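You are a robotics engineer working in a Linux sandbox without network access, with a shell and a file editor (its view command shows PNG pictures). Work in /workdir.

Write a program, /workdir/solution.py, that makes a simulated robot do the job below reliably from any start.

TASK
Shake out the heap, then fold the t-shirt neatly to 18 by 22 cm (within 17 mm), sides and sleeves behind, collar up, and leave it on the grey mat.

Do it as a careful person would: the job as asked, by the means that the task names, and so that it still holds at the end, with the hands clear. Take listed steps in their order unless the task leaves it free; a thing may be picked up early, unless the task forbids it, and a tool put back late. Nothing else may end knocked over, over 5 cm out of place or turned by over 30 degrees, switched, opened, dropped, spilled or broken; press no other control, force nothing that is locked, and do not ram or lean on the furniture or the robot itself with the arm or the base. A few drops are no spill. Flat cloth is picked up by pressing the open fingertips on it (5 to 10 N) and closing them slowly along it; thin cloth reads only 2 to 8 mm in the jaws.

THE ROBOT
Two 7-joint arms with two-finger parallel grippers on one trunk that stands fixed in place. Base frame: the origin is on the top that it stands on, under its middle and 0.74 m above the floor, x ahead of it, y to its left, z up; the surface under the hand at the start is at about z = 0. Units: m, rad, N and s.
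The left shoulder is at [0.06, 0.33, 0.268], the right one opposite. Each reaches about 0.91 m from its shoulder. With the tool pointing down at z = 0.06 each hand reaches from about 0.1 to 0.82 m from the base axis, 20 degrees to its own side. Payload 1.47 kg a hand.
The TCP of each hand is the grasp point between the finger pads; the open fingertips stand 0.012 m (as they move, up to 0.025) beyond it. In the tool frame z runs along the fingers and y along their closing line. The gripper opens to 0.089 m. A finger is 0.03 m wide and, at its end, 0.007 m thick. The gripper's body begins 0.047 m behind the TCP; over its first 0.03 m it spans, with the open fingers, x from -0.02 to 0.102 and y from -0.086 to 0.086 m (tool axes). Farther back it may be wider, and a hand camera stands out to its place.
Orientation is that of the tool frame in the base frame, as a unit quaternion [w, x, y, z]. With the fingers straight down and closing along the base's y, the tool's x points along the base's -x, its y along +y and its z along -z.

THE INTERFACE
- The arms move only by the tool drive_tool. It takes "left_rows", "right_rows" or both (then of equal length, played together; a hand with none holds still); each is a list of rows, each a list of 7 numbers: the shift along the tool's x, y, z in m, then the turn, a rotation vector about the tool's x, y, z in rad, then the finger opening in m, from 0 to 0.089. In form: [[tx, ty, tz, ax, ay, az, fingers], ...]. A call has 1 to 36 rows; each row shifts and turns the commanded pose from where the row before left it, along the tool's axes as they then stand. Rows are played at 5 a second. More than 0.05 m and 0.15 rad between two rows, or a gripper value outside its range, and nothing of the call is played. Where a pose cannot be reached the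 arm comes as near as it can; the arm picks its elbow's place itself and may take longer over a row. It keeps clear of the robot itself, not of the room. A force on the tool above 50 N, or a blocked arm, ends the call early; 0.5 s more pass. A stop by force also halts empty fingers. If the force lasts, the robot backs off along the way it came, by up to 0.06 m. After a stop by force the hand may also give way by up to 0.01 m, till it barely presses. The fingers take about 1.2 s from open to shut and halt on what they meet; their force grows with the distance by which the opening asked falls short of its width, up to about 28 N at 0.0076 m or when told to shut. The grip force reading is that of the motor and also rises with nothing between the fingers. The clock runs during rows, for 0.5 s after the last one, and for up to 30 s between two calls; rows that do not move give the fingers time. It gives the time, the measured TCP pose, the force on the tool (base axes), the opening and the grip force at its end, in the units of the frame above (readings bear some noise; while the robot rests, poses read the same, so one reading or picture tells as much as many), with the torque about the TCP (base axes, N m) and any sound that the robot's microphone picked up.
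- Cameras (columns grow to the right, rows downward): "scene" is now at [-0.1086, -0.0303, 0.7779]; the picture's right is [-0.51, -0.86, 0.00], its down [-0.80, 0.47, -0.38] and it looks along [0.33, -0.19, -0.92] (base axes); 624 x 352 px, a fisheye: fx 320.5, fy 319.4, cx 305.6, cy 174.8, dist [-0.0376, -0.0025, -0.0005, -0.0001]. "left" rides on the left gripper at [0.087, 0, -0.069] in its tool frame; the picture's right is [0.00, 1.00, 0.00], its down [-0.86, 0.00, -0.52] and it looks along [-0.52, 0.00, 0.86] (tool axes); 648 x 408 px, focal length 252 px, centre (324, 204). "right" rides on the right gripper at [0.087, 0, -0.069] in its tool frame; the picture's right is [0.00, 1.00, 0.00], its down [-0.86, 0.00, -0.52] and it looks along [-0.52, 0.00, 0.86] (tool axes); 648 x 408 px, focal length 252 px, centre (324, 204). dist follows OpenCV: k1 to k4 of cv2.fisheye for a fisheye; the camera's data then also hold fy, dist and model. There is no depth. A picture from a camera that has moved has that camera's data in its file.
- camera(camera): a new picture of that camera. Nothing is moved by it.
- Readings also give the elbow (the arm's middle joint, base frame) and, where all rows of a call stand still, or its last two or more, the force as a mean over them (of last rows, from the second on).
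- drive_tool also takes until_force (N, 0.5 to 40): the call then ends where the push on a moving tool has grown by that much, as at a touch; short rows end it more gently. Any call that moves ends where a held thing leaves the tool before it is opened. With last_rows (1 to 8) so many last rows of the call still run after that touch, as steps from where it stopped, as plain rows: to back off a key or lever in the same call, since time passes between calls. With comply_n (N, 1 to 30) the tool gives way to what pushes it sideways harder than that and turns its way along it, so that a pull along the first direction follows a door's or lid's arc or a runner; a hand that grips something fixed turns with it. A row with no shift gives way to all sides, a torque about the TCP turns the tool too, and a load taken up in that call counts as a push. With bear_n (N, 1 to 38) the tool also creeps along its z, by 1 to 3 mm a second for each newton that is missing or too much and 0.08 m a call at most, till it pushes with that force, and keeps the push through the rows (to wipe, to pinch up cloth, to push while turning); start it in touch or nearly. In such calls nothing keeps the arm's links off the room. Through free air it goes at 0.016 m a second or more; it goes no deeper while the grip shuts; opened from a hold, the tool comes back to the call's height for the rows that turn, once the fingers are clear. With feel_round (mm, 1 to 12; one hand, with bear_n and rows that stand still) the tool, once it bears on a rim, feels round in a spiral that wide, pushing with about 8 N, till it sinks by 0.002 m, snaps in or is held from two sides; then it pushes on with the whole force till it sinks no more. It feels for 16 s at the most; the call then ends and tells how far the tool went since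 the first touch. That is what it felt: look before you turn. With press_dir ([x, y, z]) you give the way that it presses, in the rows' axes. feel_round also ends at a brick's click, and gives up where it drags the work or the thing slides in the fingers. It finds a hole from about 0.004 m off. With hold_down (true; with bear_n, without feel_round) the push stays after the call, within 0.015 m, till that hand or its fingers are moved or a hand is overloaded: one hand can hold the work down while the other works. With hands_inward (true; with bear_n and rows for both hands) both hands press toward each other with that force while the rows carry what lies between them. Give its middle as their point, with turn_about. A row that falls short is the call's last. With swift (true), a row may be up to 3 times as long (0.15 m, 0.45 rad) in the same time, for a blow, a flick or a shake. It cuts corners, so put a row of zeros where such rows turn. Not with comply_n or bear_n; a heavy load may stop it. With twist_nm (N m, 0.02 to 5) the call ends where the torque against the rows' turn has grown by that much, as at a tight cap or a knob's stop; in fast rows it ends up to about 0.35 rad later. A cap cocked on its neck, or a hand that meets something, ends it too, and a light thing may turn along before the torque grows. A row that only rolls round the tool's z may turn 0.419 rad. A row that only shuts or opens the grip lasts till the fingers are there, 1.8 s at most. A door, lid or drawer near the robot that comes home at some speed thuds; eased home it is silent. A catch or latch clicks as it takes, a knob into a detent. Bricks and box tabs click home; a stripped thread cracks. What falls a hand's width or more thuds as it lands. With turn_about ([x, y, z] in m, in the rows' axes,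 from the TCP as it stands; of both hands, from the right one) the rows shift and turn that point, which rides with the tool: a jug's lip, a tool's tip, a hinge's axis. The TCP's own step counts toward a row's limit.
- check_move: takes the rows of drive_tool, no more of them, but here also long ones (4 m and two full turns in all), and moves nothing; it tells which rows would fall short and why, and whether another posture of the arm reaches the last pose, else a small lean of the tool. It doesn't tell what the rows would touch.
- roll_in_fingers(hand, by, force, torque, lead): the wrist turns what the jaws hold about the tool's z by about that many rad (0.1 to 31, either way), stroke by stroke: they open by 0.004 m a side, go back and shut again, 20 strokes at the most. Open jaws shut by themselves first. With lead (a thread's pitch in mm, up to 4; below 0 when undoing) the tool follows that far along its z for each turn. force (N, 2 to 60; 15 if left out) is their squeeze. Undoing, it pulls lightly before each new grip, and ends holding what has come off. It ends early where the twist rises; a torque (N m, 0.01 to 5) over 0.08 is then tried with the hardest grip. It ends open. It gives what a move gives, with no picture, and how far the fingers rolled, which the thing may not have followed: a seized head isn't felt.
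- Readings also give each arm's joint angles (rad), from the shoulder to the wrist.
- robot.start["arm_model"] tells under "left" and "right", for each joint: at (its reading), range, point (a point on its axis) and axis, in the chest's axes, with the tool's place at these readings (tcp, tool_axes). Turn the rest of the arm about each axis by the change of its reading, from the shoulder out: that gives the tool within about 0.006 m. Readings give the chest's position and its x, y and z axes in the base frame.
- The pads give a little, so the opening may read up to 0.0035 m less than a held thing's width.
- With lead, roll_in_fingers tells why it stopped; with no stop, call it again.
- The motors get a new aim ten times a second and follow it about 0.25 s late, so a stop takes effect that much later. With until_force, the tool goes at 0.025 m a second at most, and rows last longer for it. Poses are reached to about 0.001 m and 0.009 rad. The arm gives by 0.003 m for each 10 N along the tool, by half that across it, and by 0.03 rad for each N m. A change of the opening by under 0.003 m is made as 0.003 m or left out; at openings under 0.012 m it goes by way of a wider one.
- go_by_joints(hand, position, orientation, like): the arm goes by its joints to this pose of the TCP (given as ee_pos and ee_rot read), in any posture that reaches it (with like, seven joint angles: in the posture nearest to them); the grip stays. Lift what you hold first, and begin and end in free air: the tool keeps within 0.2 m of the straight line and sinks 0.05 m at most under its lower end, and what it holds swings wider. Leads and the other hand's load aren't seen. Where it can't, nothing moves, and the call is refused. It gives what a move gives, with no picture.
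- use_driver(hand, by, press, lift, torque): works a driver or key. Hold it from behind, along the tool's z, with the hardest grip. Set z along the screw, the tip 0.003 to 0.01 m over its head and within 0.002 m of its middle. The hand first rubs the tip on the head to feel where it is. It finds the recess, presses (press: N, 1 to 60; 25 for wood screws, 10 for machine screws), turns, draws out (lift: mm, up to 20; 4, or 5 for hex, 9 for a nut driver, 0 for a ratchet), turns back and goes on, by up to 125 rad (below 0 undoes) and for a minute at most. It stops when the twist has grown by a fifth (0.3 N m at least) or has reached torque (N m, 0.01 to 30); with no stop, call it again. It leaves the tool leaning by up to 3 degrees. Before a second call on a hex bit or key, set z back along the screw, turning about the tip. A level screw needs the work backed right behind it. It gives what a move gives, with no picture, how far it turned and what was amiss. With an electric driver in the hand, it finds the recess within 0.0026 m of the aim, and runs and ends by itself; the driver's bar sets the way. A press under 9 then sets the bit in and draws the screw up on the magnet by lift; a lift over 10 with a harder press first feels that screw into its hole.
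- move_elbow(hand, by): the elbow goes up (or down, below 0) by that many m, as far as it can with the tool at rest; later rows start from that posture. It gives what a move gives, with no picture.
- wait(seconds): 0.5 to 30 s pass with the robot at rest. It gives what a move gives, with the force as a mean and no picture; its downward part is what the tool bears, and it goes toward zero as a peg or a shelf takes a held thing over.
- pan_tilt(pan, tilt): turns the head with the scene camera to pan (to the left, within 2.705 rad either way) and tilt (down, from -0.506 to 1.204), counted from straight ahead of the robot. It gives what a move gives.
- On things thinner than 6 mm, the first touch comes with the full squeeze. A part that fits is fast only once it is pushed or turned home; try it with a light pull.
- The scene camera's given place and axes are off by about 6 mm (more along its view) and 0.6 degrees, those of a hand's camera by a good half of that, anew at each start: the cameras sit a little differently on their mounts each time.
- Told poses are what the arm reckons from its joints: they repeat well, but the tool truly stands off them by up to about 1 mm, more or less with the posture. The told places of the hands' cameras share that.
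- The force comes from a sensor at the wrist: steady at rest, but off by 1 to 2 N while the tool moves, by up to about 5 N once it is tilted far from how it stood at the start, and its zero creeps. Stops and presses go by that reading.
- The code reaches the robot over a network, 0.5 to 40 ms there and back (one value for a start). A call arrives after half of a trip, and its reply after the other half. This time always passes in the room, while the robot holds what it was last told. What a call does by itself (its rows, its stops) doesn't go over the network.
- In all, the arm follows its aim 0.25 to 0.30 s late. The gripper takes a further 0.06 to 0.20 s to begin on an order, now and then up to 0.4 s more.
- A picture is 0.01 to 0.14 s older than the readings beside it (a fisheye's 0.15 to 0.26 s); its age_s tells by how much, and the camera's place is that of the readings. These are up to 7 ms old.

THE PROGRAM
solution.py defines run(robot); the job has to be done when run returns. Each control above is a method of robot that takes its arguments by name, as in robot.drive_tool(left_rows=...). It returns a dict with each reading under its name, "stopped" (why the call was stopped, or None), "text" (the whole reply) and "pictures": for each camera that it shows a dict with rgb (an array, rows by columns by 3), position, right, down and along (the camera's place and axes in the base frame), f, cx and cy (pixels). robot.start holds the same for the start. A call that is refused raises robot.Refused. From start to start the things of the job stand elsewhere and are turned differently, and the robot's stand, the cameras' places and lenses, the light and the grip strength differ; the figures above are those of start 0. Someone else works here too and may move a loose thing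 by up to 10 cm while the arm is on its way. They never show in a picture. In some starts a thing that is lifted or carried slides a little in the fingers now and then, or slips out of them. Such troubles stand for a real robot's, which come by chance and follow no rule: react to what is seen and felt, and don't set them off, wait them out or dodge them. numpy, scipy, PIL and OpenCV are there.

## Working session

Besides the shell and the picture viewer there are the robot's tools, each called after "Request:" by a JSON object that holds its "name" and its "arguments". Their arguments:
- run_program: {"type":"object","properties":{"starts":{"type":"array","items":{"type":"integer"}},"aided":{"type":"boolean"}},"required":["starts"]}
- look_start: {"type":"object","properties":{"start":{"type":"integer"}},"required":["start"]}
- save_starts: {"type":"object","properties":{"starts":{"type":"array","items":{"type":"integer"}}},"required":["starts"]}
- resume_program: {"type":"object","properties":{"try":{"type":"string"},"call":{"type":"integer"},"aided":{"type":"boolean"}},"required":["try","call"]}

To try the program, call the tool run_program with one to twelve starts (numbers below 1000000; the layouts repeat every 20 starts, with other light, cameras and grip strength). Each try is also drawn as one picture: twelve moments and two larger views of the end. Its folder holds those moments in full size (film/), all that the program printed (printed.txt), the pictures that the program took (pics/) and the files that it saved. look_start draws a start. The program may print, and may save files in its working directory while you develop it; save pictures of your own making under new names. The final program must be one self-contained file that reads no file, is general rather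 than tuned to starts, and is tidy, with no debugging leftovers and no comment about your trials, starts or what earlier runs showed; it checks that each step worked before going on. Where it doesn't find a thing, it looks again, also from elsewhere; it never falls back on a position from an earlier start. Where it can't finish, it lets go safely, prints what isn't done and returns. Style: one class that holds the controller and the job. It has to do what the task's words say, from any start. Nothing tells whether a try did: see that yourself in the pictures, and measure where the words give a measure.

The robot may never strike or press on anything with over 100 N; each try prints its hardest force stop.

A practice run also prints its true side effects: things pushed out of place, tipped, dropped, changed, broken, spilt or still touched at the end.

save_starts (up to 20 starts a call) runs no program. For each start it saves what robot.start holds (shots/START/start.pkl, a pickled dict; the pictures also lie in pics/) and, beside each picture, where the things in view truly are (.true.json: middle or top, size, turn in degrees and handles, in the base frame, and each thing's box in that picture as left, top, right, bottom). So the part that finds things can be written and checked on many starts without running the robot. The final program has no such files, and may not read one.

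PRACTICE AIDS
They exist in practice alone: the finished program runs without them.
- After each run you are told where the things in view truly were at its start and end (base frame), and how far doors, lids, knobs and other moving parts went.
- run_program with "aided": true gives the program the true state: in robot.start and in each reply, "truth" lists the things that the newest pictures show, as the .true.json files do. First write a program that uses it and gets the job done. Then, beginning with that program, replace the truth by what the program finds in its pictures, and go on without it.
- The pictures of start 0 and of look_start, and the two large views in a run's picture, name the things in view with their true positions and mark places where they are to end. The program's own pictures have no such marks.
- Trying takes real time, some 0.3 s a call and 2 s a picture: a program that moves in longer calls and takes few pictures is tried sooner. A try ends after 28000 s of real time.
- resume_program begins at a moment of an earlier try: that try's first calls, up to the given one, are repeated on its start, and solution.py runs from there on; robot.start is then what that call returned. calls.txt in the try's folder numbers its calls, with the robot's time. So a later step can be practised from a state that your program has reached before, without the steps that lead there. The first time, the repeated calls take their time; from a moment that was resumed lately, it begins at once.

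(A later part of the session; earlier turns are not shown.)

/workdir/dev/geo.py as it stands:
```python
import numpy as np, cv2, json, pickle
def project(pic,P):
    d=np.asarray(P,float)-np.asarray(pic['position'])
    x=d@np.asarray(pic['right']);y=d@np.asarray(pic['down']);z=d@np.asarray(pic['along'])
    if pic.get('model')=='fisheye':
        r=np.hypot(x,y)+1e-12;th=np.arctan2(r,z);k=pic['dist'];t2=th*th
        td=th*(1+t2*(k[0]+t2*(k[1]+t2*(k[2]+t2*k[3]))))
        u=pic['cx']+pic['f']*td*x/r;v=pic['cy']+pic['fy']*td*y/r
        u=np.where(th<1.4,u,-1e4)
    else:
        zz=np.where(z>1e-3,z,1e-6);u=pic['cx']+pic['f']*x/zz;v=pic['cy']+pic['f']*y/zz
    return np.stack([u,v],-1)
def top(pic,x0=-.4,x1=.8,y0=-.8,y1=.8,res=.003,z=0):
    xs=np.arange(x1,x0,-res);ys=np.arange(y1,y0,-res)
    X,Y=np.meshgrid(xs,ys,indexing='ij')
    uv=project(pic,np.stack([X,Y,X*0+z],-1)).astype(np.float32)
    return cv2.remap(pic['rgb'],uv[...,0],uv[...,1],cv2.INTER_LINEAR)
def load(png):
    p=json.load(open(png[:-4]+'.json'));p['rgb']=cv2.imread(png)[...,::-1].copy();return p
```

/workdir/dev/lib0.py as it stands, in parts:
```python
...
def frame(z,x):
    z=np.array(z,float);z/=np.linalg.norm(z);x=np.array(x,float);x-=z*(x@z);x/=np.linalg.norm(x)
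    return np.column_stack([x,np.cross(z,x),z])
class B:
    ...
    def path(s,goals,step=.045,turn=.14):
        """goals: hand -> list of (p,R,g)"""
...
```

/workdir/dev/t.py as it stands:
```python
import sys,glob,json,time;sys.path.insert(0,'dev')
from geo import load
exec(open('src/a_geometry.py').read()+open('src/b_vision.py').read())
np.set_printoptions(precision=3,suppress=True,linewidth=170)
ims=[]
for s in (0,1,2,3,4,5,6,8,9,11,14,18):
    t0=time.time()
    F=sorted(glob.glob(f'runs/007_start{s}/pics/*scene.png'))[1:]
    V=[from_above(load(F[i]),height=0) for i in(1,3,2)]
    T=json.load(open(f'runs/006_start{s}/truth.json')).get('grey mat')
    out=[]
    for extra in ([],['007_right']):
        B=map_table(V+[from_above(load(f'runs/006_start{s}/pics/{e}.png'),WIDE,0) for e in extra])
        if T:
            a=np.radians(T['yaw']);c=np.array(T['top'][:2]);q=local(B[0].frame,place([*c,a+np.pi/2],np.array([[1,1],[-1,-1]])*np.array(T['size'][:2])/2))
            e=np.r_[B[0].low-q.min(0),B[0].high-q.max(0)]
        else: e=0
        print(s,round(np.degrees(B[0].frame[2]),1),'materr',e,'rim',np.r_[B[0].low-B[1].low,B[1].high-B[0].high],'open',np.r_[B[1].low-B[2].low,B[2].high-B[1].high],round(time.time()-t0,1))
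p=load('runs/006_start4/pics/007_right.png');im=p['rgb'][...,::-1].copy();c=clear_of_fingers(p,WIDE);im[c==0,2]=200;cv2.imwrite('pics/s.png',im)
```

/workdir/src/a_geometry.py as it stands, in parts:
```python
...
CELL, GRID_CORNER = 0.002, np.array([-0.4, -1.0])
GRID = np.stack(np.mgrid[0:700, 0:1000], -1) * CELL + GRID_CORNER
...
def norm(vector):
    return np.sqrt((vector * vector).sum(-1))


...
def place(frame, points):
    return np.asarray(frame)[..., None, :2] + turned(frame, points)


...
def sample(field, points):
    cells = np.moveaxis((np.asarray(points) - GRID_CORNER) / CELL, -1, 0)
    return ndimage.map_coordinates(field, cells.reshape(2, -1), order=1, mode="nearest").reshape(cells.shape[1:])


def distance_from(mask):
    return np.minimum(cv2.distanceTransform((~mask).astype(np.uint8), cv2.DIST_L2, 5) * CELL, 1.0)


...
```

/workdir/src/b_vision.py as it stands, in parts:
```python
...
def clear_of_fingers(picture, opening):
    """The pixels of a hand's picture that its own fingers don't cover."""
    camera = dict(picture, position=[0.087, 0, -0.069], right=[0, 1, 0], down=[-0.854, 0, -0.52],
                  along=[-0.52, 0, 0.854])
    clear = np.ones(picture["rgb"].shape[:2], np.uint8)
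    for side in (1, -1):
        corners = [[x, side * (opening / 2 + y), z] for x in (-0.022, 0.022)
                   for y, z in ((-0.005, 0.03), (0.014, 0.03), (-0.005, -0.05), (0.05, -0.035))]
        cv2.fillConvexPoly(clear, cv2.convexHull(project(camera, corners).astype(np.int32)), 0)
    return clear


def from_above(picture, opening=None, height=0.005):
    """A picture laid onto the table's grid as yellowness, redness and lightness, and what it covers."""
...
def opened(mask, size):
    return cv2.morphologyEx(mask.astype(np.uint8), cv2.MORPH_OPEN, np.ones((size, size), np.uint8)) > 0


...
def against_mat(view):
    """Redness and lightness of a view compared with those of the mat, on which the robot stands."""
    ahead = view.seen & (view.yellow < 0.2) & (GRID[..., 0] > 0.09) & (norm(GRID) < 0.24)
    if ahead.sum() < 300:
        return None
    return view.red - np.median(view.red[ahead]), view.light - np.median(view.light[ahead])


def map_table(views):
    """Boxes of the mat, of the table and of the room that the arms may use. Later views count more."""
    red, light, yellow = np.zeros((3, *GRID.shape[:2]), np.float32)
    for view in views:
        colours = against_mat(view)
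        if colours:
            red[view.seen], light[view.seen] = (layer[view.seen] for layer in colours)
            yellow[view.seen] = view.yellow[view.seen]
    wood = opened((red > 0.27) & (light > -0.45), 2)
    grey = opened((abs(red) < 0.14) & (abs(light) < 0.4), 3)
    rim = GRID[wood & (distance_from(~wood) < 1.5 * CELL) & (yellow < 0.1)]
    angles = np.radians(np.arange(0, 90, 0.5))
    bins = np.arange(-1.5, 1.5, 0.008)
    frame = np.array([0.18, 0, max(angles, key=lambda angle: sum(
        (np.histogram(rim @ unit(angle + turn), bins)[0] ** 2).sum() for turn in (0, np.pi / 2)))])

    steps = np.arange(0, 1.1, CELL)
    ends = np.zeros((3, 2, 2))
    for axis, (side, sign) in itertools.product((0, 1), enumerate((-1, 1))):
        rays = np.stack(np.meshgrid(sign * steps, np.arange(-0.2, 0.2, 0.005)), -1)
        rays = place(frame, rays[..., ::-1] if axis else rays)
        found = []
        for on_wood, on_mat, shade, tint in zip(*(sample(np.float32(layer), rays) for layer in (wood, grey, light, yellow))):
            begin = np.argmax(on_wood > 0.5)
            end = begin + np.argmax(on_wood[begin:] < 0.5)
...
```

View /workdir/pics/s.png

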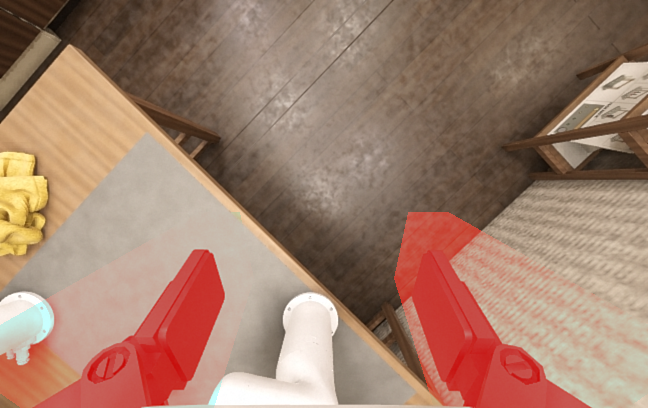

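```bash
cd /workdir && python3 - <<'E'
s=open('src/b_vision.py').read()
s=s.replace("""for x in (-0.022, 0.022)
                   for y, z in ((-0.005, 0.03), (0.014, 0.03), (-0.005, -0.05), (0.05, -0.035))]""","""for x in (-0.018, 0.018)
                   for y, z in ((-0.006, tip), (0.012, tip), (-0.006, -0.05), (0.028, -0.035))]""")
s=s.replace("""    clear = np.ones(picture["rgb"].shape[:2], np.uint8)
    for side""","""    clear = np.ones(picture["rgb"].shape[:2], np.uint8)
    tip = 0.029 - 0.13 * opening
    for side""")
i=s.index("    steps = np.arange(0, 1.1, CELL)")
s=s[:i]+'''    pieces = ndimage.label(wood)[0]
    mat = ndimage.label(grey)[0]
    mat = mat == np.argmax(np.bincount(mat[norm(GRID - frame[:2]) < 0.2])[1:]) + 1
    wood &= np.isin(pieces, pieces[distance_from(mat) < 0.015])

    steps = np.arange(0, 1.1, CELL)
    ends = np.zeros((3, 2, 2))
    for axis, (side, sign) in itertools.product((0, 1), enumerate((-1, 1))):
        rays = np.stack(np.meshgrid(sign * steps, np.arange(-0.55, 0.55, 0.005)), -1)
        rays = place(frame, rays[..., ::-1] if axis else rays)
        on_wood, on_mat, dark = (sample(np.float32(layer), rays) > 0.5
                                 for layer in (wood & (yellow < 0.2), mat, light < -0.45))
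        index = np.arange(len(rays))
        first, last = on_wood.argmax(1), len(steps) - 1 - on_wood[:, ::-1].argmax(1)
        beside_mat = (first > 8) & on_mat[index, first - 8]
        outermost = on_wood.any(1)
        outermost &= abs(last - np.quantile(last[outermost], 0.8)) < 15
        floor = np.mean([dark[i, last[i]:last[i] + 80].mean() for i in index[outermost]]) > 0.3
        table = np.median(steps[last[outermost]]) + CELL
        ends[:, side, axis] = sign * np.array([np.median(steps[first[beside_mat]]) if beside_mat.any() else table,
                                               table, table + 0.5 * floor])
    return [SimpleNamespace(frame=frame, low=low, high=high) for low, high in ends]

'''
open('src/b_vision.py','w').write(s)
E
python3 dev/t.py
```

```text
0 45.5 materr 0 rim [0.223 0.566 0.014 0.23 ] open [0.5 0.  0.5 0.5] 0.3
0 45.5 materr 0 rim [0.222 0.566 0.02  0.218] open [0.5 0.  0.5 0.5] 0.4
1 89.5 materr [0.005 0.009 0.003 0.016] rim [0.018 0.232 0.286 0.226] open [0.5 0.5 0.  0. ] 0.3
1 0.0 materr [-0.014  0.003  0.     0.009] rim [0.228 0.014 0.234 0.282] open [0.  0.5 0.5 0. ] 0.5
2 45.5 materr [-0.011 -0.     0.014  0.017] rim [0.258 0.512 0.016 0.23 ] open [0.  0.  0.5 0.5] 0.2
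2 45.0 materr [-0.01  -0.007 -0.002  0.001] rim [0.258 0.52  0.018 0.248] open [0.  0.  0.5 0.5] 0.4
3 0.0 materr [-0.016 -0.003 -0.01   0.003] rim [0.233 0.026 0.227 0.288] open [0. 0. 0. 0.] 0.3
3 0.5 materr [-0.011 -0.018  0.004  0.008] rim [0.237 0.012 0.24  0.29 ] open [0.  0.  0.5 0. ] 0.4
4 45.5 materr [-0.129  0.007  0.006  0.   ] rim [0.248 0.478 0.012 0.228] open [0.5 0.  0.5 0.5] 0.2
4 44.5 materr [-0.108  0.004 -0.001  0.016] rim [0.243 0.478 0.018 0.218] open [0.5 0.  0.5 0.5] 0.4
5 45.5 materr [-0.016  0.001  0.017  0.016] rim [0.357 0.415 0.012 0.237] open [0.5 0.  0.5 0.5] 0.3
5 45.0 materr [-0.01  -0.013  0.008 -0.011] rim [0.345 0.409 0.018 0.266] open [0.5 0.  0.5 0.5] 0.4
6 0.0 materr [0.002 0.001 0.004 0.011] rim [0.222 0.016 0.24  0.288] open [0. 0. 0. 0.] 0.2
6 89.5 materr [ 0.008 -0.005  0.001 -0.004] rim [0.018 0.232 0.294 0.223] open [0.  0.5 0.  0. ] 0.4
8 0.0 materr [-0.003  0.013 -0.004  0.019] rim [0.222 0.016 0.234 0.292] open [0.  0.5 0.5 0. ] 0.2
8 0.0 materr [ 0.     0.011 -0.002  0.011] rim [0.225 0.016 0.236 0.3  ] open [0.  0.  0.5 0. ] 0.4
9 45.5 materr [-0.099 -0.013  0.026 -0.002] rim [0.283 0.473 0.01  0.228] open [0.5 0.  0.5 0.5] 0.2
9 45.0 materr [-0.098 -0.094  0.008 -0.001] rim [0.274 0.406 0.02  0.23 ] open [0.5 0.  0.5 0.5] 0.4
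11 0.0 materr [ 0.    -0.003  0.004  0.007] rim [0.24  0.016 0.24  0.294] open [0.  0.5 0.5 0. ] 0.3
11 0.0 materr [ 0.    -0.001  0.     0.007] rim [0.24  0.014 0.236 0.294] open [0.  0.5 0.5 0. ] 0.4
14 44.5 materr [-0.116  0.009 -0.014  0.016] rim [0.271 0.534 0.018 0.234] open [0.  0.  0.5 0.5] 0.3
14 45.0 materr [-0.123  0.013 -0.001  0.003] rim [0.267 0.536 0.02  0.246] open [0.  0.  0.5 0.5] 0.4
18 45.5 materr [-0.129  0.005  0.008 -0.004] rim [0.28  0.476 0.012 0.228] open [0.  0.  0.5 0.5] 0.3
18 45.0 materr [-0.139  0.003  0.007  0.001] rim [0.258 0.476 0.018 0.231] open [0.  0.  0.5 0.5] 0.4
```

```bash
cd /workdir && cat > dev/t2.py <<'E'
import sys,glob,json,time;sys.path.insert(0,'dev')
from geo import load
exec(open('src/a_geometry.py').read()+open('src/b_vision.py').read())
rows=[]
for s in (0,5,14,1,6):
    F=sorted(glob.glob(f'runs/007_start{s}/pics/*scene.png'))[1:]
    red, light, yellow = np.zeros((3, *GRID.shape[:2]), np.float32)
    for i in (0,4,1,3,2):
        v=from_above(load(F[i]),height=0);c=against_mat(v)
        if c: red[v.seen],light[v.seen]=(l[v.seen] for l in c);yellow[v.seen]=v.yellow[v.seen]
        else: print('no ref',s,i)
    f=lambda a,lo,hi:cv2.resize(cv2.applyColorMap(np.uint8(np.clip((a[::-1,::-1]-lo)/(hi-lo),0,1)*255),cv2.COLORMAP_JET),None,fx=.45,fy=.45,interpolation=cv2.INTER_AREA)
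    rows.append(np.hstack([f(red,-.2,.8),f(light,-1.2,.8),f(yellow,-.15,.15)]))
cv2.imwrite('pics/s.png',np.vstack(rows))
E
python3 dev/t2.py
```

```text
no ref 0 0
no ref 0 4
no ref 5 0
no ref 5 4
no ref 14 0
no ref 14 4
no ref 1 0
no ref 1 4
no ref 6 0
no ref 6 4
```

View /workdir/pics/s.png

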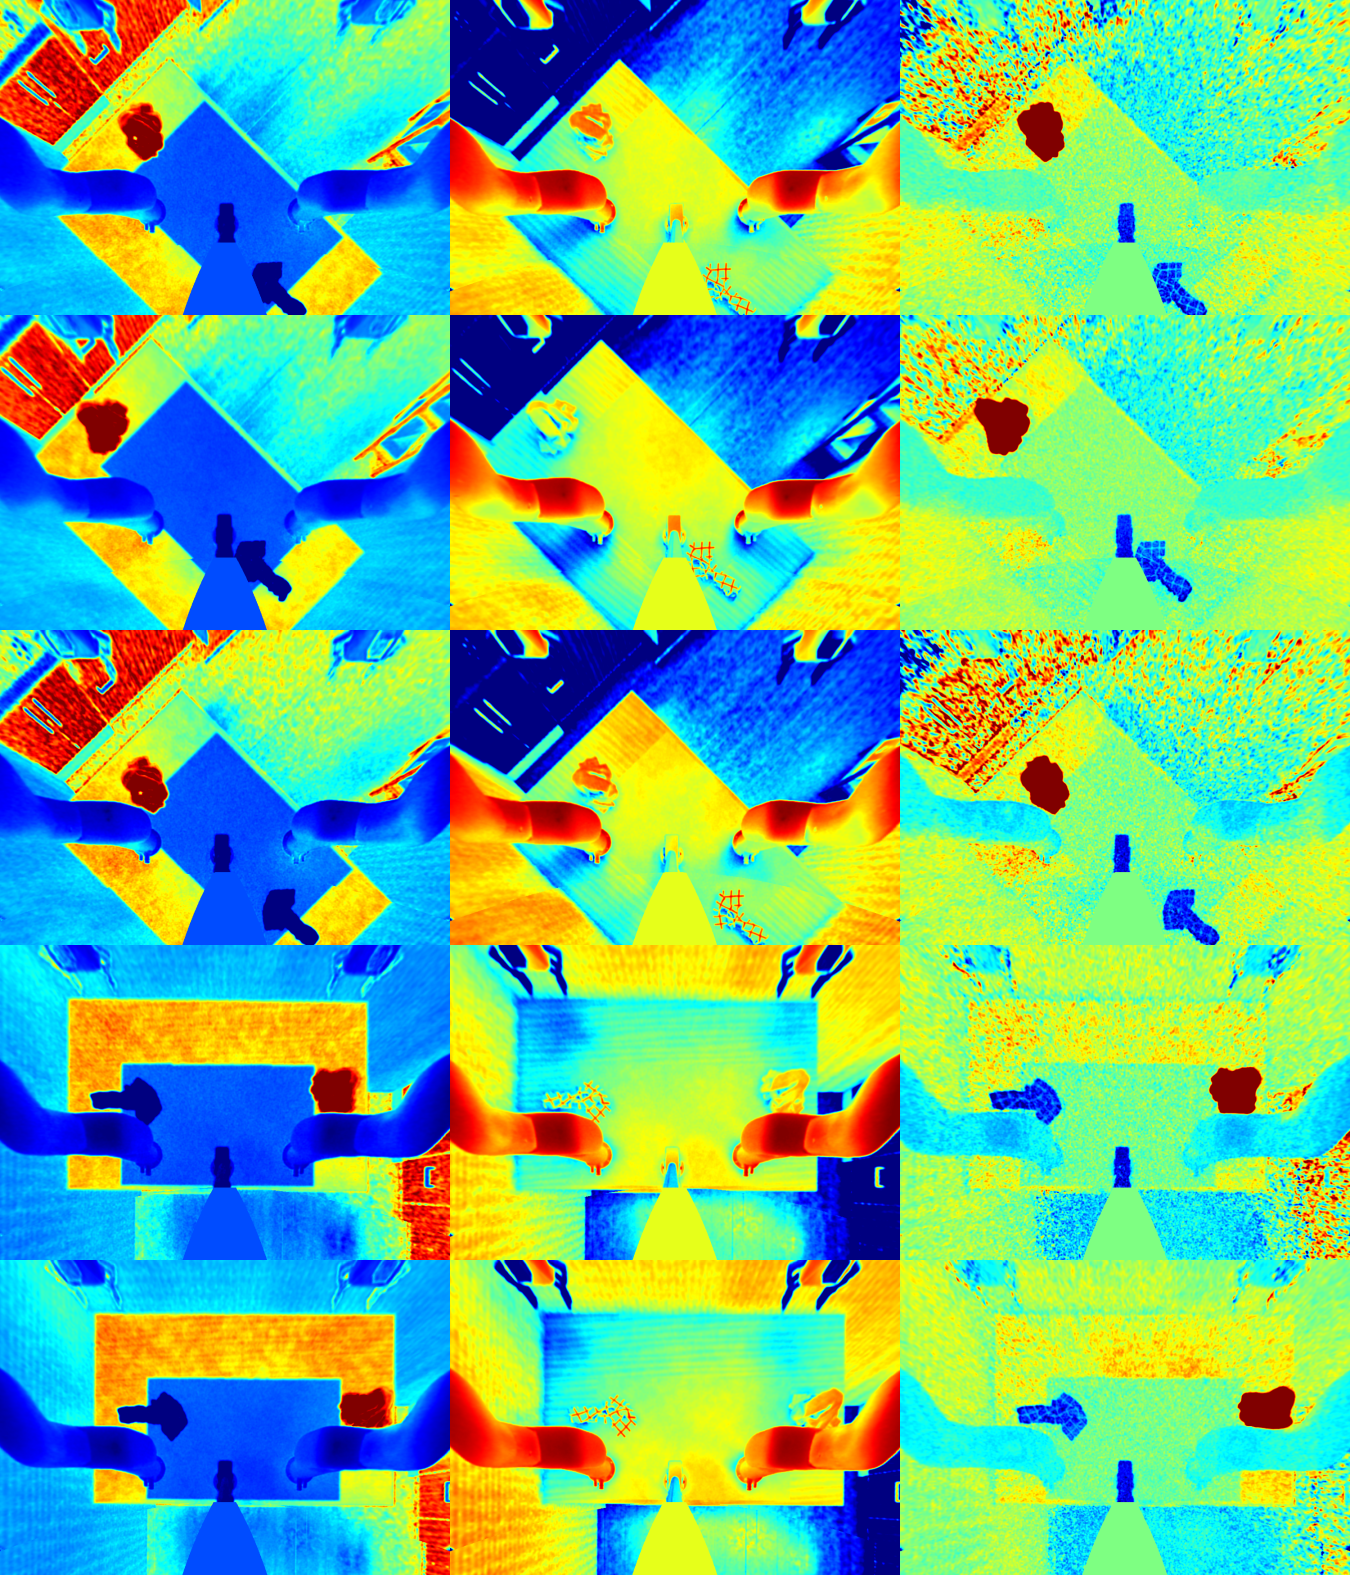

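```bash
cd /workdir && python3 - <<'E'
s=open('src/b_vision.py').read()
s=s.replace("wood = opened((red > 0.27) & (light > -0.45), 2)","wood = opened((red > 0.23) & (light > np.maximum(0.4 - 2.4 * red, -1.0)), 2)")
s=s.replace("mat, light < -0.45))","mat, light < -0.35))")
s=s.replace("dark[i, last[i]:last[i] + 80].mean() for i in index[outermost]]) > 0.3","dark[i, last[i] + 30:last[i] + 120].sum() / 90 for i in index[outermost]]) > 0.2")
s=s.replace("""        ends[:, side, axis] = sign * np.array([np.median(steps[first[beside_mat]]) if beside_mat.any() else table,
                                               table, table + 0.5 * floor])""","""        rim = np.quantile(steps[first[beside_mat]], 0.3) if beside_mat.any() else table
        ends[:, side, axis] = sign * np.array([rim, table, table + 0.5 * floor])""")
open('src/b_vision.py','w').write(s)
E
python3 dev/t.py
```

```text
0 45.5 materr 0 rim [0.413 0.566 0.018 0.238] open [0.  0.  0.5 0.5] 0.3
0 45.5 materr 0 rim [0.411 0.574 0.028 0.224] open [0.  0.  0.5 0.5] 0.4
1 89.5 materr [0.007 0.019 0.001 0.014] rim [0.02  0.242 0.284 0.234] open [0.5 0.5 0.  0. ] 0.3
1 0.0 materr [-0.014  0.005 -0.002  0.007] rim [0.23  0.018 0.236 0.282] open [0.  0.5 0.5 0. ] 0.5
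2 46.0 materr [-0.013  0.004  0.018  0.008] rim [0.395 0.502 0.016 0.234] open [0.  0.  0.5 0.5] 0.2
2 45.0 materr [-0.01  -0.005 -0.004  0.001] rim [0.374 0.517 0.024 0.244] open [0.  0.  0.5 0.5] 0.4
3 0.0 materr [-0.014  0.005 -0.018  0.003] rim [0.24  0.032 0.238 0.288] open [0.  0.  0.5 0. ] 0.3
3 0.5 materr [-0.008 -0.012 -0.028  0.006] rim [0.241 0.02  0.274 0.29 ] open [0.  0.  0.5 0. ] 0.4
4 45.5 materr [-0.005  0.009  0.004 -0.004] rim [0.432 0.48  0.016 0.234] open [0.  0.  0.5 0.5] 0.3
4 44.5 materr [-0.001  0.006 -0.003  0.014] rim [0.408 0.48  0.026 0.224] open [0.  0.  0.5 0.5] 0.4
5 45.0 materr [ 0.002 -0.001  0.009  0.017] rim [0.386 0.414 0.017 0.238] open [0.  0.  0.5 0.5] 0.3
5 44.5 materr [ 0.004 -0.008  0.001 -0.01 ] rim [0.379 0.417 0.026 0.268] open [0.  0.  0.5 0.5] 0.5
6 89.5 materr [ 0.01  -0.005  0.007  0.   ] rim [0.02  0.242 0.288 0.232] open [0.5 0.5 0.  0. ] 0.3
6 0.0 materr [0.008 0.009 0.    0.003] rim [0.236 0.02  0.238 0.294] open [0.  0.5 0.5 0. ] 0.5
8 0.0 materr [ 0.     0.015 -0.025  0.017] rim [0.237 0.02  0.255 0.292] open [0.  0.5 0.5 0. ] 0.3
8 89.5 materr [0.017 0.032 0.005 0.   ] rim [0.022 0.266 0.3   0.242] open [0.5 0.5 0.  0. ] 0.4
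9 45.0 materr [ 0.006 -0.015  0.018 -0.003] rim [0.412 0.487 0.016 0.238] open [0.  0.  0.5 0.5] 0.3
9 44.5 materr [ 0.012 -0.022  0.002  0.002] rim [0.404 0.494 0.026 0.234] open [0.  0.  0.5 0.5] 0.4
11 0.5 materr [ 0.    -0.004 -0.012  0.01 ] rim [0.234 0.019 0.256 0.292] open [0.  0.5 0.5 0. ] 0.3
11 0.5 materr [ 0.     0.    -0.006  0.008] rim [0.234 0.02  0.242 0.294] open [0.  0.5 0.5 0. ] 0.5
14 45.0 materr [-0.015  0.013 -0.011  0.011] rim [0.386 0.536 0.02  0.244] open [0.  0.  0.5 0.5] 0.3
14 45.0 materr [-0.015  0.013 -0.003  0.001] rim [0.386 0.536 0.026 0.254] open [0.  0.  0.5 0.5] 0.5
18 45.5 materr [ 0.001  0.007  0.006 -0.006] rim [0.428 0.478 0.014 0.232] open [0.  0.  0.5 0.5] 0.3
18 45.0 materr [ 0.003  0.005  0.005 -0.001] rim [0.418 0.478 0.024 0.236] open [0.  0.  0.5 0.5] 0.5
```

```bash
cd /workdir && python3 - <<'E'
s=open('src/b_vision.py').read()
s=s.replace("""    grey = opened(""","""    wood[[0, -1]] = wood[:, [0, -1]] = False
    grey = opened(""")
s=s.replace("np.quantile(steps[first[beside_mat]], 0.3)","np.median(steps[first[beside_mat]])")
open('src/b_vision.py','w').write(s)
E
python3 dev/t.py
```

```text
0 45.5 materr 0 rim [0.275 0.24  0.016 0.236] open [0.  0.  0.5 0.5] 0.3
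0 45.5 materr 0 rim [0.255 0.242 0.028 0.224] open [0.  0.  0.5 0.5] 0.5
1 89.5 materr [0.005 0.009 0.001 0.016] rim [0.018 0.232 0.284 0.232] open [0.5 0.5 0.  0. ] 0.3
1 0.0 materr [-0.014  0.003  0.     0.007] rim [0.23  0.016 0.234 0.282] open [0.  0.5 0.5 0. ] 0.5
2 46.0 materr [-0.015  0.004  0.018  0.01 ] rim [0.28  0.238 0.016 0.232] open [0.  0.  0.5 0.5] 0.3
2 45.0 materr [-0.014 -0.007 -0.004  0.001] rim [0.272 0.232 0.024 0.244] open [0.  0.  0.5 0.5] 0.4
3 0.0 materr [-0.016 -0.001 -0.014  0.003] rim [0.238 0.026 0.234 0.288] open [0.  0.  0.5 0. ] 0.3
3 0.5 materr [-0.011 -0.014  0.002  0.006] rim [0.238 0.018 0.244 0.29 ] open [0.  0.  0.5 0. ] 0.5
4 45.5 materr [-0.005  0.007  0.004 -0.002] rim [0.278 0.236 0.016 0.232] open [0.  0.  0.5 0.5] 0.3
4 44.5 materr [-0.001  0.005 -0.001  0.014] rim [0.28  0.235 0.024 0.224] open [0.  0.  0.5 0.5] 0.4
5 45.0 materr [-0.008 -0.003  0.01   0.019] rim [0.278 0.228 0.016 0.236] open [0.  0.  0.5 0.5] 0.3
5 44.5 materr [-0.004 -0.03   0.003 -0.008] rim [0.278 0.203 0.024 0.266] open [0.  0.  0.5 0.5] 0.5
6 89.5 materr [ 0.01  -0.007  0.007  0.002] rim [0.02  0.24  0.288 0.23 ] open [0.5 0.5 0.  0. ] 0.3
6 0.0 materr [0.008 0.005 0.    0.003] rim [0.236 0.016 0.238 0.294] open [0.  0.5 0.5 0. ] 0.4
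8 0.0 materr [-0.006  0.015 -0.004  0.019] rim [0.231 0.02  0.234 0.29 ] open [0.  0.5 0.5 0. ] 0.3
8 89.5 materr [0.017 0.001 0.005 0.003] rim [0.022 0.236 0.3   0.239] open [0.5 0.5 0.  0. ] 0.5
9 45.0 materr [ 0.003 -0.015  0.018 -0.001] rim [0.273 0.236 0.016 0.236] open [0.  0.  0.5 0.5] 0.3
9 44.5 materr [-0.047 -0.023  0.004  0.002] rim [0.221 0.23  0.024 0.234] open [0.  0.  0.5 0.5] 0.5
11 0.5 materr [ 0.    -0.006  0.002  0.012] rim [0.234 0.017 0.242 0.29 ] open [0.  0.5 0.5 0. ] 0.3
11 0.5 materr [ 0.    -0.004 -0.002  0.01 ] rim [0.234 0.016 0.238 0.292] open [0.  0.5 0.5 0. ] 0.5
14 45.0 materr [-0.015  0.013 -0.009  0.011] rim [0.284 0.236 0.018 0.244] open [0.  0.  0.5 0.5] 0.3
14 45.0 materr [-0.015  0.013 -0.001  0.001] rim [0.284 0.236 0.024 0.254] open [0.  0.  0.5 0.5] 0.5
18 45.5 materr [ 0.001  0.007  0.006 -0.006] rim [0.28  0.232 0.014 0.232] open [0.  0.  0.5 0.5] 0.3
18 45.0 materr [0.001 0.005 0.007 0.001] rim [0.278 0.23  0.022 0.234] open [0.  0.  0.5 0.5] 0.5
```

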